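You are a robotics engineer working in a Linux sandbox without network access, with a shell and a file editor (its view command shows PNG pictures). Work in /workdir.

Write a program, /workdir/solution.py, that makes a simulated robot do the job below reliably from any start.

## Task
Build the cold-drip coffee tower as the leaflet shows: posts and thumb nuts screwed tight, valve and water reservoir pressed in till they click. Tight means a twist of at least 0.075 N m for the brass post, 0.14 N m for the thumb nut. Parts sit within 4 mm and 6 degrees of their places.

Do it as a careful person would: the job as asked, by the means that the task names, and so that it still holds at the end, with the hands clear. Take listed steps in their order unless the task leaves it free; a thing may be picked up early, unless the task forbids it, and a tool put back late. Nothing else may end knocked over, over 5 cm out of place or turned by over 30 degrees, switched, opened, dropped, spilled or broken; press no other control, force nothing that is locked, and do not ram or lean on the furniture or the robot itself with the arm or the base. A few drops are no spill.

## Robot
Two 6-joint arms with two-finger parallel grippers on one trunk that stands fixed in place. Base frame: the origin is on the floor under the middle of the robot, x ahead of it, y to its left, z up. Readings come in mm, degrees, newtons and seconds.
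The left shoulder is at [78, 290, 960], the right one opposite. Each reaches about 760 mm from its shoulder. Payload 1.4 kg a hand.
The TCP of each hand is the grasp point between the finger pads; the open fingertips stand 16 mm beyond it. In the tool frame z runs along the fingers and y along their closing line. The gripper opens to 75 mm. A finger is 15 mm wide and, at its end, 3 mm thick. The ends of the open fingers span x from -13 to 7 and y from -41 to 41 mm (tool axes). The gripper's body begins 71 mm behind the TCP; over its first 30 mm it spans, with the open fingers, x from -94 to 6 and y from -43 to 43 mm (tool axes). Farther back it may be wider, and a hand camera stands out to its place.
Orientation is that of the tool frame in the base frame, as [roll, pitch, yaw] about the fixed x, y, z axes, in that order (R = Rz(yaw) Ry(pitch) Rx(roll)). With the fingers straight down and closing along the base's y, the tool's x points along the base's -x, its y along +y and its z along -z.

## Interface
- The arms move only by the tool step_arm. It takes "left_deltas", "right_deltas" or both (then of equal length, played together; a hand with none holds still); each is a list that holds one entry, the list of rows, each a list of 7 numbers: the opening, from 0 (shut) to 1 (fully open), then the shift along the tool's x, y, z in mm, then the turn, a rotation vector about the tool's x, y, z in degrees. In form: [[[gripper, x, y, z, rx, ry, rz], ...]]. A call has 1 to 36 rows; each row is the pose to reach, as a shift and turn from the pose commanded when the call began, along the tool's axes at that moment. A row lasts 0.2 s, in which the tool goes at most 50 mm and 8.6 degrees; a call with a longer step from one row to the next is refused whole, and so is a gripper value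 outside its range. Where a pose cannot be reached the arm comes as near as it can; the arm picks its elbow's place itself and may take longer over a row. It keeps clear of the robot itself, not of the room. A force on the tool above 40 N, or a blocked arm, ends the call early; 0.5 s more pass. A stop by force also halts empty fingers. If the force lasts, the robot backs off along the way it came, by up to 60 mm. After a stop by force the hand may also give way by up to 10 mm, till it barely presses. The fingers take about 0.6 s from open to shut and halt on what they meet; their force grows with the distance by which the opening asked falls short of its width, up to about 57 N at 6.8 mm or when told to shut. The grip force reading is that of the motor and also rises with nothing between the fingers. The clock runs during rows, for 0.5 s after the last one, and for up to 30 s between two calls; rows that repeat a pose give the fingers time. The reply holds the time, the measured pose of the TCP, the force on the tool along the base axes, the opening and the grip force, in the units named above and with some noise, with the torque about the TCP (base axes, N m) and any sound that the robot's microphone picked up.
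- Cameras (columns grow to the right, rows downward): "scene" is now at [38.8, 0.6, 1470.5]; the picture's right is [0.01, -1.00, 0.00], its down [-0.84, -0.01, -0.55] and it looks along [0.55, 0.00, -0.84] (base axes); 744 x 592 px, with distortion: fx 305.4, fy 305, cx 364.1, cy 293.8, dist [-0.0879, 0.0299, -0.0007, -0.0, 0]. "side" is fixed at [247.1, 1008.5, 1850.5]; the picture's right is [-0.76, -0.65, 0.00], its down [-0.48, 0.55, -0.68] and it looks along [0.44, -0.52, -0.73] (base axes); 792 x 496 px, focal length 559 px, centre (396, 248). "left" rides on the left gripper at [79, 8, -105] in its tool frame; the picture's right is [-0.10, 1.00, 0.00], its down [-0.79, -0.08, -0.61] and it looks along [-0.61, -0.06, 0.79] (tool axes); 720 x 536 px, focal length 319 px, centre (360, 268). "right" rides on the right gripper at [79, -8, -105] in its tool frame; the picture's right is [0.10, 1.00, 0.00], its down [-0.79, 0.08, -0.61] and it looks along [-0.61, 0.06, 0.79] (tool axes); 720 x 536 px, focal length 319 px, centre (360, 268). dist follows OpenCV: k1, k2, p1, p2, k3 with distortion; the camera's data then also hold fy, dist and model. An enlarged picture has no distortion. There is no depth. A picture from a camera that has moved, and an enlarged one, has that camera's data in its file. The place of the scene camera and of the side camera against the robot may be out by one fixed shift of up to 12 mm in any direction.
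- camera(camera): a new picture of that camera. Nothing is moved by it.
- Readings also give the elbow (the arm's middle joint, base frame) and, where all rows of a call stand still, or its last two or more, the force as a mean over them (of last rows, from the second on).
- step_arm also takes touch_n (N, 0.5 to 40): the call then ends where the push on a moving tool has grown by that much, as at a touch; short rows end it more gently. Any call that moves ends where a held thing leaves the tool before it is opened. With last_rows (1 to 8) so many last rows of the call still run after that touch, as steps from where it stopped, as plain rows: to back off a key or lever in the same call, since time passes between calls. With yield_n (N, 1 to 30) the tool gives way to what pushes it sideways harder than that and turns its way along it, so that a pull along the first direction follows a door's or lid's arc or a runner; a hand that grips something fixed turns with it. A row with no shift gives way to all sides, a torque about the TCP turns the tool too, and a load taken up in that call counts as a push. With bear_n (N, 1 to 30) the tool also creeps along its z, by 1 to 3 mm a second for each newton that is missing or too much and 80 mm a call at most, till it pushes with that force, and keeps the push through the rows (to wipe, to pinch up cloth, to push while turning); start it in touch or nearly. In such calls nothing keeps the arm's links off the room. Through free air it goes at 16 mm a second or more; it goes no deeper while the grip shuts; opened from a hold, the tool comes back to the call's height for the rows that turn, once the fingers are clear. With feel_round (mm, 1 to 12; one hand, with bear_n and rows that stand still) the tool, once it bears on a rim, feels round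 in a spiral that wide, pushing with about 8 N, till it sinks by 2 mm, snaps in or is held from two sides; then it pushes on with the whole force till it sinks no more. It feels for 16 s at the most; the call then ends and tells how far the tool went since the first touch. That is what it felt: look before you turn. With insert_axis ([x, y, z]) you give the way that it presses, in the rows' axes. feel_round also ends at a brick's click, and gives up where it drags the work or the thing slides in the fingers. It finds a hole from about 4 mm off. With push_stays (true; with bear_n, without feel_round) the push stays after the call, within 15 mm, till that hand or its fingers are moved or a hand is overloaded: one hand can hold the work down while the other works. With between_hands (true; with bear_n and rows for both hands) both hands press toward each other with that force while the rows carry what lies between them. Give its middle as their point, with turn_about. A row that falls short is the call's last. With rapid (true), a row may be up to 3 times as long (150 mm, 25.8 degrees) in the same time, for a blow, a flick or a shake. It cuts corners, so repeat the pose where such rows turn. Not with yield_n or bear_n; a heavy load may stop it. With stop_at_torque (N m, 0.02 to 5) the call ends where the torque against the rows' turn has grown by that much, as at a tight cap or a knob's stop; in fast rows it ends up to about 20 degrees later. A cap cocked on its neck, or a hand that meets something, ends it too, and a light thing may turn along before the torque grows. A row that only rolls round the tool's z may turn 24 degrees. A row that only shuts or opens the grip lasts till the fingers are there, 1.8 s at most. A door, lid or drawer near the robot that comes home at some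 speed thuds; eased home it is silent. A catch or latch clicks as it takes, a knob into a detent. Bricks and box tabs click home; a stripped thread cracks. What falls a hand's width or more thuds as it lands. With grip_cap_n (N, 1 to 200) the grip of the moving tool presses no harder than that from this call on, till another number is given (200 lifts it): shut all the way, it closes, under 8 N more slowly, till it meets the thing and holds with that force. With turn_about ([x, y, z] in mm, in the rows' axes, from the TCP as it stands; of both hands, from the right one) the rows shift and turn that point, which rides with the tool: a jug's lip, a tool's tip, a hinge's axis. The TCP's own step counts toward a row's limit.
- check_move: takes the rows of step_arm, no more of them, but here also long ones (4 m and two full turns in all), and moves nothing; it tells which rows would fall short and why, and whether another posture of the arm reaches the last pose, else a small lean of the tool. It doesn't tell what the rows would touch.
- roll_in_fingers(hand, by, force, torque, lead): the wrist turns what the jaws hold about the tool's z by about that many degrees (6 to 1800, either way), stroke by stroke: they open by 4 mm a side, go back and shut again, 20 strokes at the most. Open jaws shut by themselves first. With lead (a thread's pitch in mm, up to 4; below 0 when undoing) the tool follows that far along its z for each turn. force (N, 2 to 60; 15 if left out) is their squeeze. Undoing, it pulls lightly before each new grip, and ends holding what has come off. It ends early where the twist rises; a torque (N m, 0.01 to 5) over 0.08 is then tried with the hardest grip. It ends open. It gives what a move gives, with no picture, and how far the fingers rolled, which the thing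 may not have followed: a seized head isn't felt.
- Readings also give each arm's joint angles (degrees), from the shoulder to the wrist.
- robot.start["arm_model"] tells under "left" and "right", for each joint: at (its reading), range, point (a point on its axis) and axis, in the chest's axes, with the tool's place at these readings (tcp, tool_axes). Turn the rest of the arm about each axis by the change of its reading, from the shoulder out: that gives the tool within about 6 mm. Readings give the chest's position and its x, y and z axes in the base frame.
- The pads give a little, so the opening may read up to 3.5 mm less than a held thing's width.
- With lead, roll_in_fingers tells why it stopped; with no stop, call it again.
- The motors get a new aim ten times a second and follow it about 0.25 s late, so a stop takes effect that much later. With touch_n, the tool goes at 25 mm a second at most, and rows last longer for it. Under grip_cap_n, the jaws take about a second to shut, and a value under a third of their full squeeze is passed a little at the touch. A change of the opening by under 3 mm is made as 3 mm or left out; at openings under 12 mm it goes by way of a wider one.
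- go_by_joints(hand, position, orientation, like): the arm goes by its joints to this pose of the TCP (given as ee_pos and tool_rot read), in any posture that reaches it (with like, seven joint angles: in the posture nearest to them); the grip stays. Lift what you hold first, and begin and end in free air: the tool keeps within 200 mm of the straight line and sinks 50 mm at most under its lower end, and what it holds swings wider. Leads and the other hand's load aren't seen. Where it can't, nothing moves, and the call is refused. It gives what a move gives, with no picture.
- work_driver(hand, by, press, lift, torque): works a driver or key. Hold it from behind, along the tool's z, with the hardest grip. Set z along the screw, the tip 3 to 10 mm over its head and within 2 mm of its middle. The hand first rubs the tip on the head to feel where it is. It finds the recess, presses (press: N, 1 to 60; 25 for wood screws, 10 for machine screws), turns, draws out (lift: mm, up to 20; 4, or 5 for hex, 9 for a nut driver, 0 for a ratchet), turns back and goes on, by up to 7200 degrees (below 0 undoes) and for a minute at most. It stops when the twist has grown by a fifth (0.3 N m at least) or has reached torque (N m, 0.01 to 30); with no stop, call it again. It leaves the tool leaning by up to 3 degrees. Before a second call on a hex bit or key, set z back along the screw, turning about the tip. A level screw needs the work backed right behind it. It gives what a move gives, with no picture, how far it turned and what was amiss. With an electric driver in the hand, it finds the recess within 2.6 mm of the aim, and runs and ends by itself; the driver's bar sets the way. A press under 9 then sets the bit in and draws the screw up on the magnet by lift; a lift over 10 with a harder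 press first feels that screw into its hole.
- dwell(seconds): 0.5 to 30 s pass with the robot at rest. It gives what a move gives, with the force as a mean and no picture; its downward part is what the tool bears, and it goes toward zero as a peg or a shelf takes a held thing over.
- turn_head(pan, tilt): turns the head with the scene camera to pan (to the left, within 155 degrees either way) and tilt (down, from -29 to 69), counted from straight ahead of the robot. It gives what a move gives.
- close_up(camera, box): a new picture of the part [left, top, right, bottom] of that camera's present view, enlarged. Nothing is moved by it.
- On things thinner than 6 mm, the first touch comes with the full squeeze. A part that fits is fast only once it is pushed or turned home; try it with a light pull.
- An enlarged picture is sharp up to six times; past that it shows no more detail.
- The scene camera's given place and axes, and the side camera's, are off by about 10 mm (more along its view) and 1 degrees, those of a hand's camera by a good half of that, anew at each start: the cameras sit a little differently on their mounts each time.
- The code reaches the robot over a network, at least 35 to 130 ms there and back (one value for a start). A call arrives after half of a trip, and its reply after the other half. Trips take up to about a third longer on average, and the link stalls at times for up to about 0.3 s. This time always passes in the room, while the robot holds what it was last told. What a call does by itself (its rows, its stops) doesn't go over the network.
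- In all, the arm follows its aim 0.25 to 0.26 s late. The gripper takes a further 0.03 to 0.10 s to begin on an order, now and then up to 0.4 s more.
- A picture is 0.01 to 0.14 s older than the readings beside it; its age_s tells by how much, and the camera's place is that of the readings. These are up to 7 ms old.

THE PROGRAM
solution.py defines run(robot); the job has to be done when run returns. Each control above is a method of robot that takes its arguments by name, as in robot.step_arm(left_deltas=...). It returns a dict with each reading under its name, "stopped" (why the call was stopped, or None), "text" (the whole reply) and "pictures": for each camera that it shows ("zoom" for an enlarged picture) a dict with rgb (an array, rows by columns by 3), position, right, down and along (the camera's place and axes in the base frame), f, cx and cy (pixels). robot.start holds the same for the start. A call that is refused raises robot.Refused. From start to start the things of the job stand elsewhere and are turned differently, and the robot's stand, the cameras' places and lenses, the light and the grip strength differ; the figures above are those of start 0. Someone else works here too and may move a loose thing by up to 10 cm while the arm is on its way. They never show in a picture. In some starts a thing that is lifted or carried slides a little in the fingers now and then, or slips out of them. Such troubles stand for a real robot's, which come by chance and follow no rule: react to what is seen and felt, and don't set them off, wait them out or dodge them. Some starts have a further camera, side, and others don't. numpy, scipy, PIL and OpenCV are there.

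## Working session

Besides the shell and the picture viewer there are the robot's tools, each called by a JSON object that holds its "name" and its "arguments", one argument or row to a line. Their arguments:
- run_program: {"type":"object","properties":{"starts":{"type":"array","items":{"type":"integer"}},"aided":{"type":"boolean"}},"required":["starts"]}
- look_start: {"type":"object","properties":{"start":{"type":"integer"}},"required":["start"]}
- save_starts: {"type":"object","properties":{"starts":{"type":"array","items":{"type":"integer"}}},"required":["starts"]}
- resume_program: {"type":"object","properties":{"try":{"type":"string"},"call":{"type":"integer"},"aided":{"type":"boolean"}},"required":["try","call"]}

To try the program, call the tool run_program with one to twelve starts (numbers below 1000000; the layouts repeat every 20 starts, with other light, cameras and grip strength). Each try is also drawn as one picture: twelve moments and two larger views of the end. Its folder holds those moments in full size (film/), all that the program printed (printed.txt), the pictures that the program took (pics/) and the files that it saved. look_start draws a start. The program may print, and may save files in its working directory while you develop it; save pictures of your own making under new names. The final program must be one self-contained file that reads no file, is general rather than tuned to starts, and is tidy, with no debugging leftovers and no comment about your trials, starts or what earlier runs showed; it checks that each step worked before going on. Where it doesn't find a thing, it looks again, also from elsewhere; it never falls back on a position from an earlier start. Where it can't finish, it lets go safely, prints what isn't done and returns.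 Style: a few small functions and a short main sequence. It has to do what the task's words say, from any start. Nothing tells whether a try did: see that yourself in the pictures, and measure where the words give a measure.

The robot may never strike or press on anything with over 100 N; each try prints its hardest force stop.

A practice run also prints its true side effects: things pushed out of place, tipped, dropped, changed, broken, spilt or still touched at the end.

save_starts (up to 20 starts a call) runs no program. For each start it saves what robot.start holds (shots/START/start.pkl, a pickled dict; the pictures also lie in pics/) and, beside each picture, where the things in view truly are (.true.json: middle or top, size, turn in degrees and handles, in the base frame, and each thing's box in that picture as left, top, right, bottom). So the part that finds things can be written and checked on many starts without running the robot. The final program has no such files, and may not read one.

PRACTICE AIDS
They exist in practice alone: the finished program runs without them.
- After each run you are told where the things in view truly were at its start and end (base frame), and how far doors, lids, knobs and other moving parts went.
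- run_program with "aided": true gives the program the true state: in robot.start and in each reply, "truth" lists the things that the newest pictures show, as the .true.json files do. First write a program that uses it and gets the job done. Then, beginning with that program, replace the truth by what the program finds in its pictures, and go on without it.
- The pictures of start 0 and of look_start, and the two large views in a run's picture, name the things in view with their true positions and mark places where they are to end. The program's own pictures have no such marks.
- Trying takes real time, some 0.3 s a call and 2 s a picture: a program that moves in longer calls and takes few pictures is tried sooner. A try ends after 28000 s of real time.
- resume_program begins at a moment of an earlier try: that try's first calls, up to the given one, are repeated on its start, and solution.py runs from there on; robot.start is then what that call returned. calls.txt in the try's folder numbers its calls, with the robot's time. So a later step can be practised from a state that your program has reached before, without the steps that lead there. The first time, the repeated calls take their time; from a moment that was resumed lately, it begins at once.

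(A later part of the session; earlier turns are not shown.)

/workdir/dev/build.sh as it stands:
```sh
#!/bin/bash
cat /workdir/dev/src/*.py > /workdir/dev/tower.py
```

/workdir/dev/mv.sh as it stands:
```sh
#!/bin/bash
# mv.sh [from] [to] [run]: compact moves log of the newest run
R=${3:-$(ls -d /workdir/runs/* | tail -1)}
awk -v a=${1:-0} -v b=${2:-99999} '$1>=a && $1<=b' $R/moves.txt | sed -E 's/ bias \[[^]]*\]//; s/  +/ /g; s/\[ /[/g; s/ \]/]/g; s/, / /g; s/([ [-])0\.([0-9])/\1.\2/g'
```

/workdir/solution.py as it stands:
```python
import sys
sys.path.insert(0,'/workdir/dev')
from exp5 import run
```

```bash
cd /workdir/dev; sed -i 's/exp5/exp3/' ../solution.py; for r in 53:77[4-9] 53:78[0-9] 41:75[0-9]; do grep -E "^${r#*:} [0-9]" ../runs/028_start${r%:*}/moves.txt | sed -E 's/  +/ /g; s/\[ /[/g; s/ \]/]/g; s/([ [-])0\.([0-9])/\1.\2/g; s/gap.*//' ; done; cat src/50_grips.py | sed -n 1,75p; grep -n '"base"\|"nut"\|"post"\|"flask"\|shelf\|WEIGHTS' src/25_parts.py
```

```text
774 1272.2 l 11 p [626.5 17.7 994.3] lag [-.5 .51 -.96 .96 -.58 0.] -+-+-- bias [-.39 .13 -.28 .22 -.19 -.06 .15 -.17 .08 .17 -.29 -.01] 
777 1275.5 l 10 p [667.8 -2.3 998.7] lag [.34 .76 -.43 .18 -.18 .29] ++-+-+ bias [-.39 .08 -.3 .22 -.3 .03 .15 -.23 .09 .17 -.18 -.1] 
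778 1276.9 l 4 p [667.1 -4.7 999.1] lag [.29 .69 .87 -1.33 .06 .32] +++-++ bias [-.31 .09 -.17 .07 -.24 .05 .23 -.21 -.04 .02 -.24 -.09] 
779 1279.5 l 10 p [666.1 -11.9 997.3] lag [.28 1.02 -1.21 1.09 .73 .07] ++-+++ bias [-.28 .09 -.02 -.08 -.19 .07 .26 -.21 .11 .17 -.18 -.07] 
782 1283.0 l 10 p [668.1 2.5 993.9] lag [-.17 -.83 .29 -.52 -.19 .18] --+--+ bias [-.27 .16 -.17 .03 -.04 .07 .27 -.14 .26 .27 -.03 -.07] 
785 1286.4 l 9 p [672.3 2. 996.1] lag [-.2 .58 -.39 .32 -.43 .01] -+-+-+ bias [-.12 .1 -.24 .12 -.01 .04 .12 -.08 .19 .18 -.05 -.1] 
788 1293.3 l 24 p [665.3 -3.8 997.] lag [-.31 -.65 .53 -1.17 -.57 .19] --+--+ bias [-.05 .01 -.1 -.03 -.05 .04 .05 -.17 .05 .03 -.01 -.1] 
789 1300.1 l 29 p [665.5 -3.7 998.9] lag [-.33 -.58 .51 -.88 -.76 -.12] --+--+ bias [-.05 .01 -.1 -.03 -.05 .04 .05 -.17 .05 .03 -.01 -.1] 
750 1355.4 r 4 p [519.8 -63.1 1000.3] lag [.2 -.76 -.32 -.98 .1 .15] +---++ bias [-.1 .11 -.09 -.12 -.01 -.02 .11 .07 -.1 -.06 .1 .16] 
751 1358.3 r 11 p [525.1 -68.3 998.9] lag [-.23 1.11 -.94 .52 -.64 -.56] -+-+-- bias [-.11 .08 -.04 -.2 -.08 -.09 .1 .1 -.15 .01 .03 .08] 
755 1362.7 r 11 p [520.9 -61.9 1002.2] lag [.34 -.85 .7 -.84 .55 .34] +-+-++ bias [-.06 .13 -.19 -.12 -.11 -.12 .04 .15 0. .09 .06 .11] 
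759 1367.0 r 10 p [519.7 -56. 999.2] lag [.3 .58 .03 -.46 .76 -.18] ++-+++ bias [-.03 .09 -.09 -.12 -.04 -.11 .07 .18 .1 .1 .13 .12] 
# ---------------------------------------------------------------- choosing grips

Grip = collections.namedtuple("Grip", "tool width cost")  # the tool's pose in the part's frame
Reach = collections.namedtuple("Reach", "cost arm grip tool away")  # a grip put on a part; open fingers come from away

# Where a round part may be pinched: height, diameter, and how far from the TCP toward the fingertips.
PINCHES = {
    "post": [(70, 15.8, 2), (45, 15.8, 2), (125, 11, 2), (170, 11, 2)],
    "flask": [(26, 64, 2)],
    "chamber": [(45, 52, 2)],
    "filter": [(34, 11, 9), (38, 11, 8), (2, 43, 6)],
    "spreader": [(14.5, 54, 8), (3.5, 42.6, 9)],
    "nut": [(14.5, 21.8, 7)],
    "valve": [(38, 32, 6), (43, 32, 9), (27, 32, 9), (12, 13, 9), (25, 32, 13)],
    "reservoir": [(55, 58, 2), (75, 58, 6), (41, 58, 6), (6, 14, 9)],
    "cover": [(25, 16, 9), (13, 60, 9), (8, 60, 8)],
}
POKES = [(70, 0), (55, 0), (42, 0), (35, 0), (40, 35), (40, -35), (36, 90), (36, -90)]  # dip and roll of shut fingers that press
PICK_LIFT, RELEASE = 35, 8
DIPS = (-90, -60, -45, -30, -15, 0, 10, 20, 30, 38, 45, 52, 60, 75, 90)


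def pinch(point, heading, dip, roll, depth):
    return tool_pose(point, heading, dip, roll) @ shift(0, 0, -depth)


def gripper(T, gap):
    hand = Body("hand", PALM, T)
    return [hand] + [Body("finger", solids, shift(0, side * gap / 2, 0), hand) for solids, side in zip(FINGERS, (1, -1))]


def apart(bodies, others):
    rows = np.vstack([body.skin() for body in bodies])
    return min((other.distance(rows[:, :3], 60) - rows[:, 3]).min() for other in others)


@functools.cache
def grips(name):
    """The grips that a part allows, the best first."""
    if name in PINCHES:
        found = [Grip(pinch((0, 0, height), 0, dip, roll, depth), width, 6 * rank + abs(dip - 45) / 8 + roll / 60)
                 for rank, (height, width, depth) in enumerate(PINCHES[name]) for dip in DIPS for roll in (0, 180)]
    else:
        found = [Grip(pinch((x, y, 6), heading, 0, roll, 0), 12, abs(heading - 90) / 15 + abs(x) / 6)
                 for x, y in ((0, -32 if name == "wide shelf" else -23), (45, -10), (-45, -10))
                 for heading in (50, 70, 90, 110, 130) for roll in (90, -90)]
        found += [Grip(pinch((x, 0, 2.8 + 9.5 * np.cos(np.radians(dip - 45))), heading, dip, 0, 9), 30, x / 20 + abs(dip - 70) / 15)
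                  for x in (58, 74) for heading in (0, 180) for dip in (45, 60, 75, 90)]
    if name == "valve":  # by its two faces, when it lies crosswise
        found += [Grip(pinch((12, 0, 35), heading, 0, roll, 11) @ shift(x, 0, 0), 26, 40 + abs(heading - 180) / 10)
                  for heading in range(90, 271, 15) for roll in (90, -90) for x in (0, -4)]
    part = Body(name, SHAPES[name], np.eye(4))
    return sorted((g for g in found if apart(gripper(g.tool, g.width + 3), [part]) > 0.8), key=lambda g: g.cost)


@functools.cache
def symmetries(name):
    return [pose(rot("z", angle)) for angle in range(0, 360, 10 if name in PINCHES else 180)]


def open_gap(grip, spare=14):
    return min(grip.width + spare, 75)


def held_grip(arm):
    return Grip(inv(arm.held.T), arm.gap + 0.6, 0)


@contextlib.contextmanager
def supposing(thing, **values):
    """Gives attributes other values for a while."""
    before = {key: getattr(thing, key) for key in values}
    vars(thing).update(values)
    try:
        yield
7:def shelf(half_width, disc, hole, eye):
17:    "base": [Slab([rectangle(-94.8, 94.8, -49.7, 49.7)], 6, BASE_TOP - 0.3),
22:    "wide shelf": shelf(15, 36, 18.2, 6.2),
23:    "narrow shelf": shelf(15, 28, 7.2, 3.7),
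24:    "post": [Lathe([(0, 0), (7.9, 0), (7.9, 90), (5.5, 90), (5.5, 204.5), (2.9, 206.3), (2.9, 223), (2.1, 224), (0, 224)])],
25:    "flask": [Lathe([(0, 0), (29.5, 0), (32, 4), (32, 36), (18.7, 59), (19.5, 59), (19.5, 66), (18.7, 66), (22, 75),
30:    "nut": [Lathe([(0, 0), (10.9, 0), (10.9, 17.6), (7.2, 23.1), (0, 23.1)])],
35:WEIGHTS = {"post": 1.0, "flask": 0.8, "reservoir": 0.6}
36:TINTS = {"base": (-22, 19, 3), "block": (32, 12, 7), "wide shelf": (5, 34, 26), "narrow shelf": (-14, 21, 5), "post": (0, 23, 36),
37:         "flask": (7, 2, -8), "chamber": (-9, 19, 19), "filter": (26, 9, -15), "spreader": (20, 10, -6), "nut": (-30, 12, -3),
39:PEGS = {"post": [(20, 35, BLOCK_TOP), (85, 35, BLOCK_TOP)], "nut": [(10, -40, BLOCK_TOP), (75, -40, BLOCK_TOP)],
```

```bash
cd /workdir/dev; ls ../runs/028_start53 | grep -v jpg | tr '\n' ' '; ls ../runs/028_start53/pics | tail -3; ./mv.sh 100 153 ../runs/028_start53 | cut -c1-170 | grep -v "## twist" | tail -42; ./mv.sh 255 303 ../runs/028_start53 | cut -c1-170 | grep -v "## twist" | tail -36
```

```text
calls.txt film film.png log.pkl moves.txt odd.txt pics printed.txt solution.py step0.pkl step1.pkl step10.pkl step11.pkl step12.pkl step2.pkl step3.pkl step4.pkl step5.pkl step6.pkl step7.pkl step8.pkl step9.pkl 997_zoom.png
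998_zoom.json
998_zoom.png
109 LOOK .82 ['left' 'scene'] left [-1.06 .72 .32] .33 | base 480,0.73 [.21 .04 -0.] [.02 .02 -0.] | post 394,0.92 [.13 .01 -0.] [0. 0. -0.]
110 175.8 l 10 p [668.5 -2.1 935.4] lag [.26 .62 -.45 .74 -.22 .45] ++-+-+ gap 24.8 .2 F [-.7 1.0 .7] [-.04 -.04 .01]
111 177.2 l 4 p [665.1 -.8 926.9] lag [.19 -1.03 .2 .27 .33 .34] +-++++ gap 24.8 .1 F [1.6 .2 -.4] [.02 .0 -.02]
112 179.6 l 9 p [667. -3.6 935.4] lag [.18 .98 -.94 .53 .32 -.05] ++-+++ gap 24.8 .0 F [-2.0 2.8 1.2] [-.04 -.02 -.01]
114 LOOK .81 ['left' 'scene'] left [.63 -.57 -.79] .09 | base 65,0.82 [.12 -0. -0.] [0. -0. .06] | post 173,0.86 [.01 -0. -0.] [0. 0. -0.]
115 182.7 l 9 p [668.4 .6 934.4] lag [-.29 -.96 .26 -.44 -.62 .05] --+--- gap 24.8 .0 F [1.2 -.6 .1] [-.01 .03 .04]
117 LOOK .80 ['left' 'scene'] left [-.71 .57 -.62] .09 | base 477,0.73 [-.26 .14 -0.] [0. .01 -.04] | post 275,0.90 [.03 .01 0.] [0. -0. 0.]
118 185.7 l 9 p [669.8 .5 935.] lag [-.21 .8 -.7 .82 -.44 .25] -+-+-+ gap 24.8 .0 F [-3.0 .1 .8] [-.02 .0 .01]
120 LOOK .82 ['left' 'scene'] left [2.27 1.98 1.87] .19 | base 480,0.73 [-.13 .03 -0.] [-0. 0. .02] | post 386,0.88 [.03 -.02 -0.] [0. -0. 0.]
121 192.1 l 23 p [667.4 -1.2 935.1] lag [-.28 -.87 .28 -.53 -.61 .23] --+--+ gap 9.9 49.8 F [-3.0 .5 -.2] [.06 .03 .0]
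122 198.7 l 28 p [667.2 -.9 934.8] lag [-.26 -.89 .16 -.34 -.59 .23] --+--+ gap 10.2 50.1 F [1.2 -1.3 -.2] [.11 .14 .07]
123 205.3 l 28 p [668.2 -1.5 934.4] lag [-.29 -.99 .65 -1.04 -.71 .23] --+--+ gap 10.2 50.1 F [-2.1 1.5 -.6] [-.04 -.11 -.02]
124 211.9 l 28 p [667.8 -1. 934.2] lag [-.34 -.97 .47 -.83 -.89 .33] --+--+ gap 10.2 49.3 F [1.7 -1.0 -.7] [.03 .08 .03]
125 218.6 l 28 p [667.8 -1.2 935.9] lag [-.23 -.81 .43 -.75 -.5 .23] --+--+ gap 9.9 50.3 F [2.3 -1.7 .6] [.05 .02 .01]
126 225.2 l 28 p [667.8 -1. 934.1] lag [-.31 -1.11 .34 -.25 -.8 .23] --+--+ gap 9.9 50.1 F [-1.0 -.1 .0] [.1 .11 -.01]
127 231.8 l 28 p [667.6 -.5 935.2] lag [-.24 -.83 .25 -.55 -.7 .23] --+--+ gap 10.2 50.0 F [-2.8 .6 .7] [.04 .08 .03]
128 238.4 l 28 p [668.2 -.6 935.2] lag [-.12 -1. .37 -.34 -.3 .13] --+--+ gap 10.2 49.9 F [5.0 -2.8 .4] [.09 .04 .04]
129 245.1 l 28 p [667.7 -.3 934.8] lag [-.32 -.89 .28 -.54 -1. .23] --+--+ gap 9.9 49.4 F [-.1 -.1 -.4] [.08 -.03 .01]
130 251.9 l 28 p [667.8 -.3 934.4] lag [-.2 -.89 .33 -.74 -.61 .33] --+--+ gap 9.9 49.9 F [-1.9 .7 .5] [.01 .03 .0]
131 258.5 l 28 p [668. .2 933.9] lag [-.21 -1.02 .24 -.35 -.8 .33] --+--+ gap 9.9 50.3 F [-2.8 1.4 -.5] [.0 .02 .0]
132 265.1 l 28 p [667.9 -.2 934.8] lag [-.21 -.96 .27 -.33 -.7 .33] --+--+ gap 10.2 49.8 F [2.4 -1.7 .4] [.02 .03 .01]
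133 271.7 l 28 p [667.5 .2 935.5] lag [-.32 -.7 .16 -.64 -1.1 .23] --+--+ gap 10.2 50.8 F [-3.1 1.4 .8] [-.02 -.01 .03]
134 278.3 l 28 p [668.2 .1 934.5] lag [-.14 -.92 .35 -.65 -.59 .23] --+--+ gap 9.9 49.8 F [1.0 .0 -1.5] [.1 -.03 .01]
135 284.9 l 28 p [668. .2 934.6] lag [-.17 -.95 .23 -.36 -.69 .32] --+--+ gap 9.9 49.9 F [-.1 -1.0 -1.0] [.02 .03 .02]
136 291.6 l 28 p [669.1 -.5 934.6] lag [-.17 -1.18 .66 -.54 -.69 .22] --+--+ gap 10.2 49.8 F [2.2 -1.3 -.6] [.07 .1 .11]
137 298.2 l 28 p [668.6 .2 936.] lag [-.17 -1.01 .33 -.05 -.79 .23] --+--+ gap 10.2 49.9 F [4.6 -3.2 -.1] [.02 .04 .15]
138 304.8 l 28 p [668.2 .4 934.1] lag [-.21 -1.02 .27 -.35 -.9 .23] --+--+ gap 10.2 49.8 F [1.5 -1.1 -1.0] [.06 .0 .11]
139 311.4 l 28 p [668.7 -.2 936.] lag [-.2 -1.1 .4 .06 -.8 .23] --+--+ gap 10.2 49.8 F [4.3 -2.7 -.8] [.05 .07 .09]
140 318.0 l 28 p [669. -.1 935.3] lag [-.15 -.99 .65 -.84 -.69 .23] --+--+ gap 10.2 49.8 F [1.7 -2.0 -.4] [.0 .05 .14]
141 324.7 l 28 p [668.6 .2 934.9] lag [-.17 -1. .44 -.54 -.79 .23] --+--+ gap 10.2 49.6 F [1.8 -1.0 -.7] [.1 .01 .11]
142 331.3 l 28 p [668.8 .3 935.7] lag [-.26 -1.03 .43 -.25 -1.09 .33] --+--+ gap 10.2 50.2 F [3.8 -2.2 -.9] [.07 .04 .12]
143 337.9 l 28 p [669. 0. 935.6] lag [-.21 -1.08 .54 -.34 -.91 .23] --+--+ gap 10.2 49.7 F [3.1 -1.5 -1.7] [.01 .02 .12]
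144 344.5 l 28 p [668.9 .1 935.4] lag [-.24 -1. .56 -.64 -1. .23] --+--+ gap 10.2 50.0 F [2.3 -1.6 -.8] [.02 .03 .12]
145 345.5 l 1 p [667.6 -.5 934.2] lag [-.16 -.94 .22 -.46 -.39 .23] --+--+ gap 25.1 .0 F [1.86 -1.16 -.35] [.02 .03 .04]
146 346.9 l 4 p [667.2 -.7 933.] lag [-.21 .82 -.9 .51 -.38 .21] -+-+-+ gap 25.1 .2 F [-1.0 .1 .2] [-.02 -.03 .05]
147 348.3 l 4 p [667.6 -.4 933.8] lag [-.14 .83 -.86 -.74 -.27 .21] -+---+ gap 25.1 .1 F [-1.8 1.0 .9] [.08 -.02 -.03]
148 350.7 l 9 p [628.3 20.5 933.5] lag [-.27 -.96 .39 -.74 -.22 .19] --+--+ gap 25.1 .0 F [1.5 -.9 -.2] [.02 .03 .05]
149 352.2 r 5 p [622.8 -156.9 775.9] lag [-.11 .46 1.39 -1.01 -.07 .18] -++--+ gap .0 37.6 F [-3.6 -1.3 1.4] [-.03 -.03 .03]
150 354.2 r 7 p [624.9 -155.6 808.] lag [-.07 -1.26 -.25 .48 .02 .18] ---+-+ gap .0 37.8 F [1.2 .6 -1.0] [.01 .02 .02]
152 LOOK .82 ['left' 'scene'] left [-1.1 .5 .45] .04 | base 483,0.75 [2.21 .72 .01] [.01 .03 -1.21] | post 322,0.94 [-.05 0. -1.3] [-.01 .01 0.]
152 ## post aside .0 height .7 turned .0
153 ## STEP 1 post
267 504.0 r 7 p [659.6 -151.5 890.4] lag [.45 .88 -.65 .67 .68 .49] ++-+++ gap 23.4 .2 F [-2.2 -1.3 -.8] [.01 -.03 .02]
269 LOOK .82 ['right' 'scene'] right [.25 -.75 .29] .16 | base 295,0.70 [.13 0. -0.] [-0. .01 .03] | post 214,0.87 [-.01 .05 0.] [0. -0. -0.]
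270 510.3 r 23 p [659.5 -152. 889.6] lag [.44 -1.07 .32 -.32 .74 .5] +-+-++ gap 9.9 49.9 F [3.0 1.4 -.8] [-.07 .1 .01]
271 516.3 r 25 p [659.3 -152. 889.4] lag [.53 -1.1 .48 -.64 1.04 .6] +-+-++ gap 9.9 49.8 F [3.2 1.2 .6] [-.05 .09 .03]
272 522.3 r 25 p [658.9 -152.2 889.8] lag [.41 -.91 .02 -.11 .55 .3] +-+-++ gap 9.9 50.7 F [4.9 .7 .0] [-.05 .04 .0]
273 528.3 r 25 p [659.9 -151.8 890.2] lag [.42 -1.1 .43 -.31 .65 .4] +-+-++ gap 9.9 50.0 F [2.6 .5 -.6] [-.05 .06 .02]
274 534.3 r 25 p [659.2 -152.1 889.8] lag [.44 -1.04 .43 -.62 .74 .5] +-+-++ gap 9.9 50.5 F [4.3 .9 -.1] [-.09 .08 .02]
275 540.4 r 25 p [659.7 -152. 890.2] lag [.42 -1.05 .42 -.42 .64 .4] +-+-++ gap 9.9 50.5 F [3.5 .4 -1.7] [-.09 .05 .0]
276 546.4 r 25 p [660.2 -152.1 889.7] lag [.47 -1.11 .11 .28 .76 .5] +-+-++ gap 9.9 49.6 F [.9 .6 -.4] [-.05 .05 -.01]
277 552.4 r 25 p [660.2 -151.8 889.6] lag [.44 -1.17 .32 -.01 .74 .5] +-+-++ gap 9.9 50.0 F [2.7 .5 -.3] [-.02 .07 .01]
278 558.4 r 25 p [659.9 -152. 890.5] lag [.46 -1.1 .68 -.74 .73 .4] +-+-++ gap 9.9 50.6 F [.7 .4 -1.8] [.01 -.08 .02]
279 564.4 r 25 p [659. -152.4 890.] lag [.5 -1. .59 -1.03 .85 .5] +-+-++ gap 9.9 50.2 F [2.3 1.4 -1.0] [-.03 .03 .03]
280 570.5 r 25 p [659.6 -152. 889.1] lag [.45 -1.28 .9 -1.13 .74 .4] +-+-++ gap 9.9 50.1 F [4.3 .8 -.7] [-.03 .05 .04]
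281 576.5 r 25 p [659.7 -152.4 890.7] lag [.51 -.9 -.01 .17 .85 .6] +-+-++ gap 9.9 50.1 F [3.7 .2 -2.1] [-.04 .07 .01]
282 582.5 r 25 p [660. -152.1 889.7] lag [.49 -1.17 .51 -.42 .85 .5] +-+-++ gap 9.9 50.2 F [4.4 1.3 -1.4] [-.05 .04 .0]
283 588.5 r 25 p [658.6 -152.7 889.6] lag [.49 -1. .62 -1.22 .75 .4] +-+-++ gap 9.9 49.2 F [.7 .6 -.9] [-.02 -.02 .02]
284 594.5 r 25 p [660.1 -152.2 890.6] lag [.39 -1.07 .43 -.31 .35 .2] +-+-++ gap 9.9 50.2 F [2.0 .5 -1.9] [-.04 .07 .07]
285 600.5 r 25 p [659.7 -152.2 890.1] lag [.55 -1.08 .53 -.61 1.04 .7] +-+-++ gap 9.9 49.9 F [2.8 .6 -.5] [-.01 .09 .07]
286 606.6 r 25 p [663. -151.7 891.] lag [.5 -1.46 .75 .4 .75 .6] +-+-++ gap 9.6 50.5 F [3.1 1.0 -1.2] [.04 .03 .13]
287 612.6 r 25 p [662.9 -151.7 890.3] lag [.49 -1.47 .54 .69 .75 .7] +-+-++ gap 9.2 49.8 F [4.5 1.7 -1.0] [.01 .0 .12]
288 618.4 r 25 p [658. -152.7 889.1] lag [.4 -1.05 .89 -1.82 .55 .7] +-+-++ gap 9.9 49.5 F [1.5 -.7 -.7] [.03 .04 .12]
289 624.4 r 25 p [662.5 -151.9 890.5] lag [.44 -1.5 1.02 -.22 .54 .6] +-+-++ gap 8.9 49.8 F [2.4 -.2 .3] [.01 .05 .12]
290 630.5 r 25 p [661.5 -152.3 890.5] lag [.49 -1.24 .4 .28 .75 .8] +-+-++ gap 8.9 49.9 F [2.6 .0 -1.1] [.03 .04 .12]
291 636.5 r 25 p [661.8 -152.4 890.3] lag [.5 -1.3 .42 .39 .65 .7] +-+-++ gap 8.6 50.3 F [3.9 .1 -2.5] [.04 -.03 .1]
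292 642.6 r 25 p [661.1 -152.6 890.3] lag [.5 -1.3 .81 -.52 .65 .7] +-+-++ gap 8.6 50.1 F [2.9 .4 -.5] [-.01 .01 .08]
293 648.6 r 25 p [661.1 -152.7 889.6] lag [.5 -1.29 .5 -.03 .65 .7] +-+-++ gap 8.6 50.5 F [2.9 -.1 -1.9] [.08 .01 .14]
294 654.6 r 25 p [661.5 -152.7 889.2] lag [.6 -1.38 .48 .16 1.05 1.1] +-+-++ gap 8.2 50.5 F [3.2 -.2 -1.9] [.02 -.01 .18]
295 655.6 r 1 p [659.8 -152.2 889.2] lag [.33 -1.1 .03 .29 .24 .6] +-+-++ gap 25.4 .1 F [2.52 .32 -.68] [.01 -.04 .01]
296 657.2 r 5 p [660.7 -151.7 891.1] lag [-.24 .6 -.22 .76 -.47 -.36] -+-+-- gap 25.4 .1 F [-1.7 -.4 -.3] [-.03 -.01 -.03]
297 658.6 r 4 p [659.4 -152.5 890.3] lag [-.13 -1.11 -.04 -.05 -.18 -.06] ---+-- gap 25.4 .1 F [-1.5 .0 -.8] [.0 -.01 .01]
298 660.6 r 7 p [624.5 -166.4 913.] lag [-.44 -1.21 1. -.99 -.72 -.27] --+--- gap 25.4 .1 F [2.2 .9 .5] [.04 .03 .0]
299 662.2 l 5 p [633.3 6. 775.] lag [.23 1.31 -1.19 -.08 -.5 .23] ++---- gap .0 38.7 F [-2.7 1.6 1.5] [.04 .04 .02]
300 664.1 l 7 p [632.6 4.5 806.9] lag [.06 -1.11 -.53 .34 -.43 -.11] +--+-- gap .0 38.6 F [.6 .4 -.8] [-.01 .01 -.05]
302 LOOK .59 ['right' 'scene'] right [.72 -.76 1.54] .76 | base 610,0.35 [-3.08 -1.02 -.01] [-.01 -.01 -1.73] | post 387,0.50 [-.01 -.1 .13] [-0. -.01 0.]
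302 ## post aside .1 height 2.1 turned .0
303 ## STEP 2 flask
```

```bash
cd /workdir/dev; cat > t46.py <<'E'
import re,sys,glob
for d in sorted(glob.glob('/workdir/runs/02[3-8]_*')):
    try: L=open(d+'/moves.txt').read().splitlines()
    except: continue
    out=[]
    for a,b in zip(L,L[1:]+['## STEP']):
        if '## twist' in b:
            M=eval(re.findall(r'\[[^\]]*\]',a)[-1]);out.append('%d'%round(100*M[2]));w=b.split()[4:6];g=re.search(r'gap (\S+) (\S+)',a).groups()
        if '## STEP' in b and out: print(d[-11:],w,g,' '.join(out));out=[]
E
python3 t46.py; grep -n "torque" ../runs/028_start53/odd.txt | head
```

```text
023_start21 ['132', '11'] ('24.8', '0.2') -1 -4 2 0 1 2 -3 -2 0 0 -2 2 -1 0
023_start21 ['126', '11'] ('25.0', '0.2') -2 1 -1 -2 -2 -3 -1 -2 -1 -2 -2 -1 -2 -4 -2
023_start27 ['132', '11'] ('24.8', '0.1') -6 0 -2 -4 -2 3 1 -4 -4 1 -3 -3 -3 1
023_start27 ['78', '11'] ('24.8', '0.0') -1 -1 -5 -3 -2 -2 -4 0 2 4 1 -6 1 1 4 0 -1 -4 -1 0 -1 -1 -5 -1
023_start28 ['132', '11'] ('25.3', '0.1') -4 -6 -3 -3 -8 -7 -4 -4 1 -4 -1 0 0 0
023_start28 ['126', '11'] ('25.0', '0.1') -4 -6 -4 -2 2 1 1 0 -4 -3 -4 -2 1 -1 -4
024_start28 ['72', '21.8'] ('35.5', '0.1') -1 -1 -3 0 -2 -2 0 -4 -1 -3 -1 0 -2 0 -1 -3 -2 2 -1 -2 -1 3 1 -4 -3 -2 -5 -4 -1 -3 0 -1 0 -2 -2 0 1 1 0 -4
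025_start28 ['114', '21.8'] ('20.8', '31.7') 4 5 4 2 3 5 3 6 -1 4 0 1 5 4 4 1 5 4 5 27 27
028_start41 ['144', '11'] ('9.8', '53.8') 4 3 0 -3 4 4 3 0 -1 1 2 8 3 3 4 -1
028_start41 ['138', '11'] ('9.8', '54.9') 5 3 2 0 2 1 1 1 4 3 11 16 8 7 11
028_start41 ['132', '21.8'] ('20.7', '41.7') 1 6 3 3 5 -1 5 1 3 5 3 2 3 3 0 5 49 50 29
028_start41 ['126', '21.8'] ('20.2', '53.8') 4 6 1 2 3 5 1 3 4 -1 3 4 2 7 4 -3 2 60 51 24 28 21 16 23 23 38 28 28 23 19 13 24 23 26 29 50 28 26 20 16 40 39 36
028_start53 ['96', '11'] ('10.2', '50.0') 0 7 -2 3 1 -1 3 4 1 0 0 1 3 1 2 11 15 11 9 14 11 12 12 12
028_start53 ['90', '11'] ('8.2', '50.5') 1 3 0 2 2 0 -1 1 2 3 4 1 0 2 7 7 13 12 12 12 12 10 8 14 18
028_start53 ['102', '21.8'] ('0.0', '39.2') 3 6 6 2 2 3 3 4 4 7 4 2 6 9 3 6 2 4 5 6 0 0 3 3 1 4 0 -3 2 0
028_start53 ['102', '21.8'] ('20.8', '38.5') 4 3 8 2 5 4 0 1 2 1 9 2 5 3 1 1 3 14 7 2 6 36 52 46
028_start54 ['84', '15.8'] ('14.9', '59.2') -2 2 0 5 2 -3 3 2 -2 0 1 4 3 2 1 2 4 25 18 18 24
028_start54 ['114', '11'] ('9.9', '58.5') 0 1 1 1 3 5 2 5 3 0 1 -1 24 20 19
028_start54 ['90', '21.8'] ('21.1', '31.6') 4 3 2 3 3 4 3 4 2 2 3 8 3 6 5 6 2 3 1 1 8 0 5 6 38 42 40
028_start54 ['102', '21.8'] ('20.5', '27.3') 7 1 7 2 4 3 0 1 3 5 1 8 3 3 3 3 2 5 2 7 6 46 31 28
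5:1 step_arm left_ft_torque: [-0.03, -0.03, 0.0]
13:1 step_arm right_ft_torque: [0.06, -0.04, 0.0]
```

```bash
cd /workdir/dev; ./mv.sh 108 146 ../runs/028_start41 | cut -c1-170 | grep -v "## twist" | tail -36; ./mv.sh 216 241 ../runs/028_start41 | cut -c1-170 | grep -v "## twist" | tail -16; grep -n "post" ../runs/028_start41/odd.txt | head -3; ls ../runs/028_start41/pics | grep true | tail -2
```

```text
108 174.4 l 4 p [537.1 92.4 934.3] lag [.27 .61 -1.01 .69 .28 -.22] ++-++- gap 24.6 .0 F [-1.2 1.5 -.4] [.0 -.02 -.01]
109 177.5 l 11 p [537.6 89.6 936.6] lag [.27 .44 -.05 -.16 .45 .12] ++-+++ gap 24.6 .1 F [.5 -.2 .8] [.01 .03 .02]
112 LOOK .77 ['left' 'scene' 'right'] left [-1.03 .38 .58] .19 right [.03 -.13 -.03] .03 | base 458,0.79 [.1 .07 -0.] [.01 .01 .06] | post 381,0.91 [.08 -.01 -0.] [-0. 0.
113 181.8 l 12 p [536.7 92.5 932.4] lag [-.19 -.94 .53 -.63 -.22 -.61] --+--- gap 24.6 .0 F [1.9 -1.3 .8] [.0 .01 .05]
116 LOOK .77 ['left' 'scene' 'right'] left [.49 -.22 .32] .17 right [-.11 .07 -.03] .01 | base 660,0.76 [-.15 0. -.01] [.02 .02 -.03] | post 378,0.89 [-.01 -0. -0.] [0. 0
117 185.9 l 11 p [539.7 92.9 936.7] lag [-.16 .81 -.83 .59 -.33 -.45] -+-+-- gap 24.6 .0 F [-3.4 -.7 -.6] [-.01 -.02 .02]
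120 LOOK .77 ['left' 'scene' 'right'] left [-.8 -.94 -.28] .44 right [-.03 .19 .07] .03 | base 733,0.73 [.1 -.04 -0.] [.01 -.01 .05] | post 424,0.90 [-.01 -.08 -0.] [0. 0
121 193.9 l 29 p [537.9 90.7 936.9] lag [-.29 -.81 .54 -.08 -.45 -.6] --+--- gap 9.8 54.0 F [1.1 -1.1 -.8] [-.01 .11 .04]
122 202.0 l 35 p [536.7 91. 936.6] lag [-.34 -.66 .37 -.22 -.56 -.69] --+--- gap 9.8 54.2 F [1.4 -.1 .6] [-.02 .14 .03]
123 210.1 l 35 p [536.6 91.3 936.1] lag [-.29 -.7 .4 -.31 -.45 -.6] --+--- gap 10.1 53.6 F [2.4 -.1 .0] [.02 .15 .0]
124 218.1 l 35 p [536.9 91.1 936.] lag [-.23 -.82 .61 -.5 -.27 -.69] --+--- gap 9.8 54.2 F [2.1 -.9 -.2] [.04 .12 -.03]
125 226.2 l 35 p [536.5 91.3 936.6] lag [-.33 -.74 .71 -.8 -.57 -.69] --+--- gap 10.1 53.3 F [.7 -.9 .2] [.02 .22 .04]
126 234.5 l 35 p [536.2 91.6 936.5] lag [-.28 -.61 .42 -.5 -.45 -.6] --+--- gap 10.1 53.4 F [.8 .0 -.4] [-.01 .04 .04]
127 242.8 l 35 p [536.9 91.1 936.1] lag [-.29 -.83 .68 -.62 -.45 -.6] --+--- gap 9.8 53.7 F [2.2 -.2 2.6] [.04 .21 .03]
128 250.9 l 35 p [536.4 91.3 935.7] lag [-.37 -.81 .62 -.7 -.66 -.7] --+--- gap 10.1 54.1 F [2.3 -.4 .1] [-.03 .12 .0]
129 259.0 l 35 p [537.1 91.2 937.] lag [-.23 -.62 .33 -.09 -.27 -.49] --+--- gap 9.8 54.0 F [.9 -1.1 -.4] [-.03 .1 -.01]
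130 267.1 l 35 p [536.1 91.6 936.2] lag [-.23 -.62 .39 -.51 -.27 -.49] --+--- gap 9.8 54.1 F [2.4 -1.0 .7] [-.01 .19 .01]
131 275.2 l 35 p [539.7 89.7 936.] lag [-.36 -1.11 .49 .68 -.66 -.8] --+--- gap 9.8 53.9 F [1.6 .0 -1.7] [-.08 .05 .02]
132 283.2 l 35 p [540.2 89.5 937.6] lag [-.27 -.96 .38 .98 -.45 -.9] --+--- gap 9.8 54.0 F [3.1 -1.0 .3] [-.05 .05 .08]
133 291.7 l 35 p [540.2 89.6 937.6] lag [-.28 -1.03 .63 .61 -.45 -.7] --+--- gap 9.8 54.2 F [2.0 -.7 -1.2] [-.08 -.01 .03]
134 300.0 l 35 p [540.4 89.4 936.6] lag [-.35 -1.13 .5 .89 -.66 -.89] --+--- gap 9.8 53.8 F [2.1 -1.2 -.4] [-.06 .0 .03]
135 308.1 l 35 p [540.3 89.6 937.2] lag [-.39 -1.04 .51 .8 -.75 -.8] --+--- gap 9.8 54.0 F [3.8 -2.3 -.7] [-.07 .07 .04]
136 316.2 l 35 p [540.2 89.5 937.] lag [-.37 -1.03 .42 .91 -.66 -.8] --+--- gap 9.8 53.8 F [2.8 -.6 -.4] [-.08 .03 -.01]
137 317.2 l 1 p [539.4 90.2 936.4] lag [-.25 -.94 .25 .83 -.36 -.49] --+--- gap 24.9 .0 F [1.73 -1.06 .06] [.0 -.04 .01]
138 318.7 l 4 p [535.6 91.9 933.5] lag [-.3 -.76 -1.11 .71 -.46 -.51] ---+-- gap 24.9 .1 F [.0 -.1 -1.2] [.0 -.02 .04]
139 320.1 l 4 p [535.9 92. 934.3] lag [-.25 -.72 -1. .61 -.38 -.4] ---+-- gap 24.9 .0 F [-.2 .8 -.9] [-.03 .01 .0]
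140 322.2 l 7 p [505. 105.9 962.4] lag [-.23 -.89 .5 .74 -.34 -.38] --++-- gap 24.9 .0 F [1.4 -.4 -.2] [.02 -.02 .02]
141 323.8 r 5 p [484. -71.9 775.4] lag [-.21 1.07 -.24 .27 -.3 .11] -++--+ gap .0 39.4 F [.2 .7 1.1] [-.03 -.02 .0]
142 325.9 r 7 p [482.5 -73.4 803.4] lag [-.1 -.8 -.25 -.22 -.22 .21] ---+-+ gap .0 39.9 F [-.5 -.2 -1.3] [-.01 -.01 .0]
145 LOOK .77 ['left' 'scene' 'right'] left [.78 .16 .02] .11 right [-.11 2.1 -1.17] .39 | base 1172,0.77 [-.28 .21 -.01] [-.01 .02 .11] | post 475,0.88 [-.04 -.07 -1.77] 
145 ## post aside .1 height .2 turned .1
146 ## STEP 1 post
225 498.9 r 33 p [525.1 -59.8 934.] lag [.24 -1.03 .37 -.64 .58 .36] +-+-++ gap 9.8 53.8 F [2.0 1.7 .0] [-.08 .04 .04]
226 506.6 r 33 p [525.3 -59.6 934.8] lag [.27 -.92 .27 -.44 .77 .57] +-+-++ gap 9.8 54.0 F [2.8 1.4 .2] [-.1 .08 .03]
227 514.2 r 33 p [525.6 -59.5 935.4] lag [.21 -.89 .34 -.44 .59 .66] +-+-++ gap 9.8 53.9 F [1.9 .6 .1] [-.03 .07 .11]
228 522.0 r 33 p [526.5 -58.9 934.] lag [.24 -1.13 .28 -.03 .78 .76] +-+-++ gap 9.8 54.1 F [1.5 .0 .6] [-.01 .01 .16]
229 529.6 r 33 p [527.5 -58.5 934.4] lag [.24 -1.17 .26 .27 .68 .56] +-+-++ gap 9.8 54.3 F [1.3 .8 .8] [-.08 .01 .08]
230 537.1 r 33 p [527.2 -58.7 934.5] lag [.34 -1.05 .09 .39 .98 .86] +-+-++ gap 9.8 53.7 F [2.9 1.3 -1.3] [-.08 -.02 .07]
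231 544.8 r 33 p [526.1 -59.1 935.4] lag [.44 -1.05 .55 -.54 1.38 1.26] +-+-++ gap 9.8 54.9 F [2.1 1.6 .6] [-.12 -.06 .11]
232 546.0 r 1 p [526.2 -59.6 935.3] lag [.22 -.92 .28 -.23 .49 .56] +-+-++ gap 24.9 .1 F [2.11 1.0 -.05] [-.01 .05 .04]
233 547.5 r 4 p [525.7 -60.1 936.3] lag [.24 -.93 -.85 .6 .32 .49] +--+++ gap 24.9 .2 F [-.3 .2 -.5] [-.01 -.03 .01]
234 549.0 r 4 p [526.9 -59.2 936.5] lag [.21 -.85 .29 -.04 .3 .39] +-+-++ gap 24.9 .0 F [1.4 -.1 .8] [-.01 .02 .0]
235 551.0 r 7 p [496.7 -75.6 965.9] lag [-.31 -1.01 .61 .49 -.43 -.42] --++-- gap 24.9 .4 F [.9 .7 .1] [.06 .0 .0]
236 552.6 l 5 p [502.3 106.2 777.6] lag [.1 .81 -.73 .24 -.01 .08] ++--++ gap .0 39.2 F [-.2 .3 .9] [.0 -.04 .01]
237 554.7 l 7 p [501. 106.4 805.5] lag [.08 -.85 -.69 .44 -.02 .05] +--+++ gap .0 39.0 F [-2.2 .3 -1.2] [-.02 -.03 -.02]
240 LOOK .77 ['right' 'scene' 'left'] left [.26 -.99 -.45] .37 right [.48 -.14 -.14] .17 | base 1298,0.69 [-1.11 -.63 -0.] [.02 .01 -.59] | post 555,0.86 [.1 .43 -2.18] [
240 ## post aside .4 height -.2 turned .1
241 ## STEP 2 flask
```

```bash
cd /workdir/dev; for r in 023_start21 023_start27 023_start28 024_start28; do echo; echo $r; grep "## twist\|STEP [129] " ../runs/$r/moves.txt | awk '{if($3=="twist") printf "%s/%s ", $4, $10; else print ""}' | cut -c1-600; done; cat ../runs/028_start54/pics/998_zoom.json | cut -c1-600; ls ../runs/028_start54/film; tail -3 ../runs/028_start54/calls.txt | cut -c1-300; sed -n 14,34p src/25_parts.py
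```

```text
023_start21
-0.06/ 0.04/ 0.08/ 0.07/ 0.03/ 0.03/ 0.06/ -0.01/ 0.16/ 0.07/ 0.07/ 0.20/ 0.14/ 0.18/ 
0.12/ 0.17/ 0.06/ 0.05/ 0.20/ 0.08/ 0.01/ 0.13/ 0.17/ 0.14/ 0.13/ 0.32/ 0.27/ 0.35/ 0.38/ 

023_start27
-0.02/ 0.06/ 0.04/ 0.03/ 0.04/ 0.06/ 0.03/ 0.04/ 0.07/ 0.01/ 0.08/ 0.10/ 0.14/ 0.10/ 
0.17/ 0.14/ 0.20/ 0.01/ 0.09/ 0.05/ 0.05/ 0.12/ 0.10/ 0.14/ 0.15/ 0.24/ 0.02/ 0.12/ 0.07/ 0.14/ 0.30/ 0.15/ 0.21/ 0.18/ 0.27/ 0.29/ 0.28/ 0.15/ 

023_start28
0.27/ 0.14/ 0.09/ 0.28/ 0.18/ 0.12/ 0.15/ 0.29/ 0.26/ 0.25/ 0.21/ 0.25/ 0.47/ 0.30/ 
0.17/ 0.06/ -0.06/ 0.05/ -0.01/ 0.17/ 0.02/ 0.13/ 0.24/ 0.09/ 0.03/ 0.13/ 0.22/ 0.11/ 0.23/ 

024_start28
0.11/-166.0 -0.03/122.0 0.08/50.0 0.09/-22.0 -0.01/-94.0 0.03/-165.0 0.07/123.0 0.02/51.0 0.03/-21.0 0.01/-93.0 0.03/-165.0 0.02/124.0 0.08/52.0 0.08/-19.0 0.05/-91.0 0.03/-163.0 0.07/125.0 0.08/54.0 0.03/-18.0 -0.03/-90.0 0.03/-162.0 0.02/127.0 0.01/55.0 0.01/-18.0 0.12/-90.0 0.04/-162.0 -0.01/126.0 -0.08/55.0 -0.03/-17.0 0.03/-76.0 0.47/-107.0 0.45/-108.0 0.53/-108.0 0.47/-108.0 0.44/-108.0 0.44/-109.0 0.48/-109.0 0.38/-110.0 0.44/-110.0 0.35/-110.0 
00_0s.png
01_76s.png
02_165s.png
03_266s.png
04_404s.png
05_600s.png
06_856s.png
07_1035s.png
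08_1174s.png
09_1453s.png
10_1712s.png
11_1949s.png
1151 1942.2 s step_arm
1152 1945.9 s step_arm
1153 1948.7 s step_arm

STUD = [(0, 0), (2.9, 0), (2.9, 10), (2.1, 11), (0, 11)]
SHAPES = {
    "base": [Slab([rectangle(-94.8, 94.8, -49.7, 49.7)], 6, BASE_TOP - 0.3),
             Lathe(rectangle(33.2, 37.7, 0, 5.8), shift(0, 0, BASE_TOP)),
             Lathe(STUD, shift(POST_SPAN, 0, BASE_TOP)), Lathe(STUD, shift(-POST_SPAN, 0, BASE_TOP)),
             Slab([rectangle(-93, 93, -48, 48)], 0, 9)],
    "block": [Slab([rectangle(-110, 110, -65, 65), arc(-70, 25, 8.5), arc(-75, -40, 7.1)], 0, BLOCK_TOP)],
    "wide shelf": shelf(15, 36, 18.2, 6.2),
    "narrow shelf": shelf(15, 28, 7.2, 3.7),
    "post": [Lathe([(0, 0), (7.9, 0), (7.9, 90), (5.5, 90), (5.5, 204.5), (2.9, 206.3), (2.9, 223), (2.1, 224), (0, 224)])],
    "flask": [Lathe([(0, 0), (29.5, 0), (32, 4), (32, 36), (18.7, 59), (19.5, 59), (19.5, 66), (18.7, 66), (22, 75),
                     (19.5, 75), (16.5, 66), (0, 40)])],
    "chamber": [Lathe([(0, 0), (16, 0), (17.5, 1.5), (17.5, 16), (26, 16), (26, 66), (23, 66), (23, 19), (0, 19)])],
    "filter": [Lathe([(0, 0), (21.5, 0), (21.5, 4), (2.8, 4), (2.8, 24), (5.5, 24), (5.5, 38), (0, 38)])],
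    "spreader": [Lathe([(0, 0), (21.6, 0), (21.6, 7), (27, 7), (27, 19), (23.4, 19), (23.4, 9), (0, 9)])],
    "nut": [Lathe([(0, 0), (10.9, 0), (10.9, 17.6), (7.2, 23.1), (0, 23.1)])],
    "valve": [Lathe([(0, 0), (1.8, 0), (6.5, 8.5), (6.5, 22), (15.8, 22), (15.8, 48), (9.5, 48), (8.2, 46), (8.2, 30), (0, 30)])],
    "reservoir": [Lathe([(0, 0), (7, 0), (7, 15), (16, 15), (29, 29), (29, 85), (26, 85), (26, 32), (0, 20)])],
    "cover": [Lathe([(0, 0), (25, 0), (25, 7), (30, 7), (30, 12), (8, 12), (8, 27), (6, 29), (0, 29)])],
}cat: ../runs/028_start54/pics/998_zoom.json: No such file or directory
```

```bash
cd /workdir/dev; cat ../runs/02[3-8]*/odd.txt | sed -E 's/^[0-9]+ //; s/[-0-9.]+/#/g' | cut -c1-150 | sort | uniq -c | sort -rn | grep -v "left_\|right_\|chest\|time_s\|head pan" | head -20; cat sub.py dry.py dry.sh; sed -n 75,165p src/50_grips.py
```

```text
      9 step_arm right joints allow a turn about the tool's z of: [#, #]
      9 step_arm left joints allow a turn about the tool's z of: [#, #]
      9 close_up # times; it has an f, cx and cy of its own
      9 camera taken
      8 step_arm heard: snap
      3 step_arm stopped in row # (right hand): the held thing left the tool; the commanded pose is now the measured one
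      2 step_arm stopped in row # (left hand): the held thing left the tool; the commanded pose is now the measured one
      1 step_arm stops so far: #
      1 step_arm stopped in row # (right hand): the arm was blocked; the commanded pose is now the measured one
      1 step_arm heard: thud
      1 step_arm heard: crash, thud, thud, thud, thud
      1 go_by_joints heard: thud, thud, thud, thud
def sub(f,*pairs):
    import glob
    p=glob.glob(f'/workdir/dev/src/{f}*')[0] if f[0].isdigit() else '/workdir/dev/'+f;s=open(p).read()
    for a,b in zip(pairs[::2],pairs[1::2]):
        if isinstance(a,tuple):
            i=s.index(a[0]);j=s.index(a[1],i+1) if a[1] else len(s);s=s[:i]+b+s[j:]
        else:
            assert s.count(a)==1,(s.count(a),a);s=s.replace(a,b)
    open(p,'w').write(s)
    import os;os.system('/workdir/dev/build.sh')
"""ideal offline run of the whole sequence on a surveyed cell"""
from lab import *
import lab
lab.note=lambda *a:None
def dry(cell,seed):
    rng=np.random.default_rng(seed);W=dict(calls=0,rows=0,worst=(99,))
    for a in cell.arms:
        if not a.samples and seed<1000: a.errors=rng.normal(size=(4,6))*ERROR_SPREAD*[[0],[.8],[.8],[.8]]
    def send(a,Q,push=0.):
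        W['calls']+=1;W['rows']+=len(Q);a.posture=np.array(Q[-1]);a.push=push;a.show(a.posture,a.gap if a.opening==0 and a.gap<a.shut else a.opening)
        if a.opening>0 or not getattr(a,'on',0): a.gap=a.opening;a.on=0
        a.show(a.posture,a.gap);return dict(text='click')
    def grip(a,f):
        a.opening=0.;a.on=1
        for g in np.arange(a.gap,-1,-.5):
            a.show(a.posture,g)
            if apart(cell.parts,a.fingers[:1])+apart(cell.parts,a.fingers[1:])<0 or apart(a.fingers,cell.parts)<-.5: break
        a.gap=max(g,0)
    def grasp(a,g,force=30): a.opening=0.;a.on=1;a.gap=g.width-.6;a.show(a.posture,a.gap)
    def spread(a,o): a.opening=a.gap=min(o,75.);a.on=0;a.show(a.posture,a.gap)
    Arm.shut=99;Arm.send=send;Arm.grip=lambda a,f:None;tower.grasp=grasp;Arm.spread=spread;Arm.learn=lambda a:None
    tower.sight=lambda *a,**k:None;tower.review=lambda c:None;tower.press_home=lambda c,r,x:release(r)
    def stroke(sw,p,*a): p.tw=getattr(p,'tw',0)+np.ptp(sw.headings);W['sw']=np.ptp(sw.headings);return .3*(p.tw>1440)
    tower.stroke=stroke
    return W
if __name__=='__main__':
    s=int(sys.argv[1]);cell=restore(None,f'cells/{s%20+20}.pkl');only=sys.argv[2:]
    C=pickle.load(open('truecams.pkl','rb'))[s%20+20][0]
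    if s%20==14: cell.named('valve')[0].T=cell.head.T@inv(C)@pickle.load(open('true_valve.pkl','rb'))[34]
    if s%20==12: cell.named('reservoir')[0].T=cell.head.T@inv(C)@pose(rot('z',-14)@rot('y',53),(693,-144,771))@shift(0,0,-42.5)
    W=dry(cell,s);out=[];P=[];t0=time.time()
    def plan(c,p,*a):
        r=lab._plan(c,p,*a);P.append(''.join(x.arm.name[0].upper() for x in r or []));return r
    tower.plan_grips=plan
    for n,x in STEPS:
        part=choose(cell,n,x);P.clear();W['sw']=''
        try:
            if only and n not in only: raise Trouble('')
            for again in (1,1,1,0):
                try: tower.stand_back(cell);mount(cell,part,x);break
                except Trouble as e:
                    if not again: raise
                    if 'no grip' not in str(e): P.append(f'({str(e)[:20]})')
            tower.stand_back(cell);out.append(f"{n[:2]}{'+'.join(P)}{W['sw']}")
        except Exception as e:
            if str(e): out.append(f"{n[:2]}{'+'.join(P)}[{str(e)[:28]} @{[f.name for f in traceback.extract_tb(e.__traceback__)][2:]}]".replace("'",''))
            for a in cell.arms: a.held=None;a.posture=PARKED;a.opening=a.gap=75.;a.push=0;a.show(PARKED,75)
        part.parent=cell.base;part.T=shift(x,0,BASE_TOP+SEATS[n].height)
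    print(s,'%.0fs'%(time.time()-t0),*out)
export OMP_NUM_THREADS=1 OPENBLAS_NUM_THREADS=1
echo $1 | tr ' ' '\n' | xargs -P2 -I{} python dry.py {} "${@:2}" 2>&1 | sort -n
        yield
    finally:
        vars(thing).update(before)


@contextlib.contextmanager
def posed(arm, q, gap):
    """Shows the arm in another posture for a while."""
    arm.show(q, gap)
    try:
        yield
    finally:
        arm.show(arm.posture, arm.gap)


def strain(postures):
    """A cost that grows as postures near the joint limits or bend the wrist aside."""
    if any(q is None for q in postures):
        return np.inf
    return 30 / min(joint_margin(q) for q in postures) + abs(postures[0][4] - 90) / 20 + abs(postures[0][5]) / 60


def find_reach(cell, arm, grip, part, place, lift, spare, room=1.2):
    """The easiest free way to have this grip on the part at a place, and lift mm above it."""
    tools = [place @ S @ grip.tool for S in symmetries(part.name)]
    postures = [[arm.posture_for(shift(0, 0, z) @ T, 2.5) for z in (0, lift)] for T in tools]
    costs = [strain(pair) for pair in postures]
    free = functools.partial(cell.clearance, arm, caution=6, ignore=cell.other(arm).bodies)
    with supposing(part, T=place, parent=None), supposing(arm, held=None):
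        for k in np.argsort(costs)[:np.isfinite(costs).sum()]:
            if free(postures[k][:1], open_gap(grip, spare))[0] < room:
                continue
            with supposing(part, T=shift(0, 0, -1000)):
                if free(postures[k][1:], grip.width + 3)[0] < room:
                    continue
            for away in 50 * unit([UP - 2 * tools[k][:3, 2], -tools[k][:3, 2], UP]):
                way = [arm.posture_for(shift(away * share) @ tools[k], 2.5) for share in (0.15, 0.35, 0.65, 1)]
                if strain(way) < np.inf and (free(way, open_gap(grip, spare)) > room + np.array([0, 0, 0.8, 2.8])).all():
                    return Reach(costs[k] + grip.cost / 2, arm, grip, tools[k], away)


def find_meeting(cell, part, give, take):
    """Where one hand can pass the part to the other: the giver's posture, and the taker's Reach."""
    giver, taker, back = give.arm, take.arm, shift(0, 0, -50)
    holding = [body for z in (0, -20) for body in gripper(give.grip.tool @ shift(0, 0, z), open_gap(give.grip))]
    tools = [S @ take.grip.tool for S in symmetries(part.name)]
    gaps = [apart(gripper(T, open_gap(take.grip)) + gripper(T @ shift(0, 0, -20), take.grip.width), holding) for T in tools]
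    roomy = [(T, gap) for T, gap in zip(tools, gaps) if gap > 5]
    choices = []
    for R, (T, gap) in zip(Rotation.random(2000, 0).as_matrix(), itertools.cycle(roomy)):
        place = pose(R, DICE.uniform((330, -80, 980), (480, 80, 1100))) @ shift(-part.solids[0].box.mean(0))
        if (place @ T)[0, 2] > -0.2 and (place @ give.grip.tool)[0, 2] > -0.2:
            pairs = [[arm.posture_for(place @ tool @ step, 8) for step in (np.eye(4), back)]
                     for arm, tool in ((giver, give.grip.tool), (taker, T))]
            choices.append((sum(map(strain, pairs)) + 150 / gap, place, place @ T, pairs))
    for cost, place, tool, (giving, taking) in sorted(choices, key=first)[:40]:
        if cost < np.inf and cell.clearance(giver, giving, 75, taker.bodies + [part]).min() > 25:
            with posed(giver, giving[0], give.grip.width), supposing(part, T=place, parent=None), supposing(taker, held=None):
                others = [body for body in cell.parts + cell.furniture if body is not part]
                if (cell.clearance(taker, taking, open_gap(take.grip)).min() > 1.2 and apart([part], others) > 25
                        and cell.clearance(taker, taking, 75, giver.fingers + [giver.hand, part]).min() > 25):
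                    return giving[0], Reach(cost, taker, take.grip, tool, -50 * tool[:3, 2])


def reaches(cell, part, *where):
    found = (find_reach(cell, arm, grip, part, *where) for grip in grips(part.name) for arm in cell.arms)
    return (reach for reach in found if reach)


def plan_grips(cell, part, goal, lift):
    """The grip that brings the part to its goal, or else two, with a hand-over between them; None if there are none."""
    starts = [Reach(0, arm, held_grip(arm), None, None) for arm in cell.arms if arm.held is part]
    ends, direct, best = [], [], (np.inf, None)
    for end in reaches(cell, part, goal, lift, RELEASE):
        ends.append(end)
        start = not starts and find_reach(cell, end.arm, end.grip, part, part.world, PICK_LIFT, 14)
        direct += [start._replace(cost=start.cost + end.cost)] if start else []
        if direct and min(map(first, direct)) < end.grip.cost + 5:
            break
    if direct:
        return [min(direct, key=first)]
    starts = starts or list(reaches(cell, part, part.world, PICK_LIFT, 14))
    pairs = sorted(((a.cost + b.cost, [a, b]) for a, b in itertools.product(starts, ends) if a.arm is not b.arm), key=first)
    for count, (cost, pair) in enumerate(pairs):
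        if cost + 12 > best[0] or count > (40 if best[1] else 150):
            break
        meeting = find_meeting(cell, part, *pair)
        best = min(best, (cost + meeting[1].cost, pair), key=first) if meeting else best
    return best[1]
```

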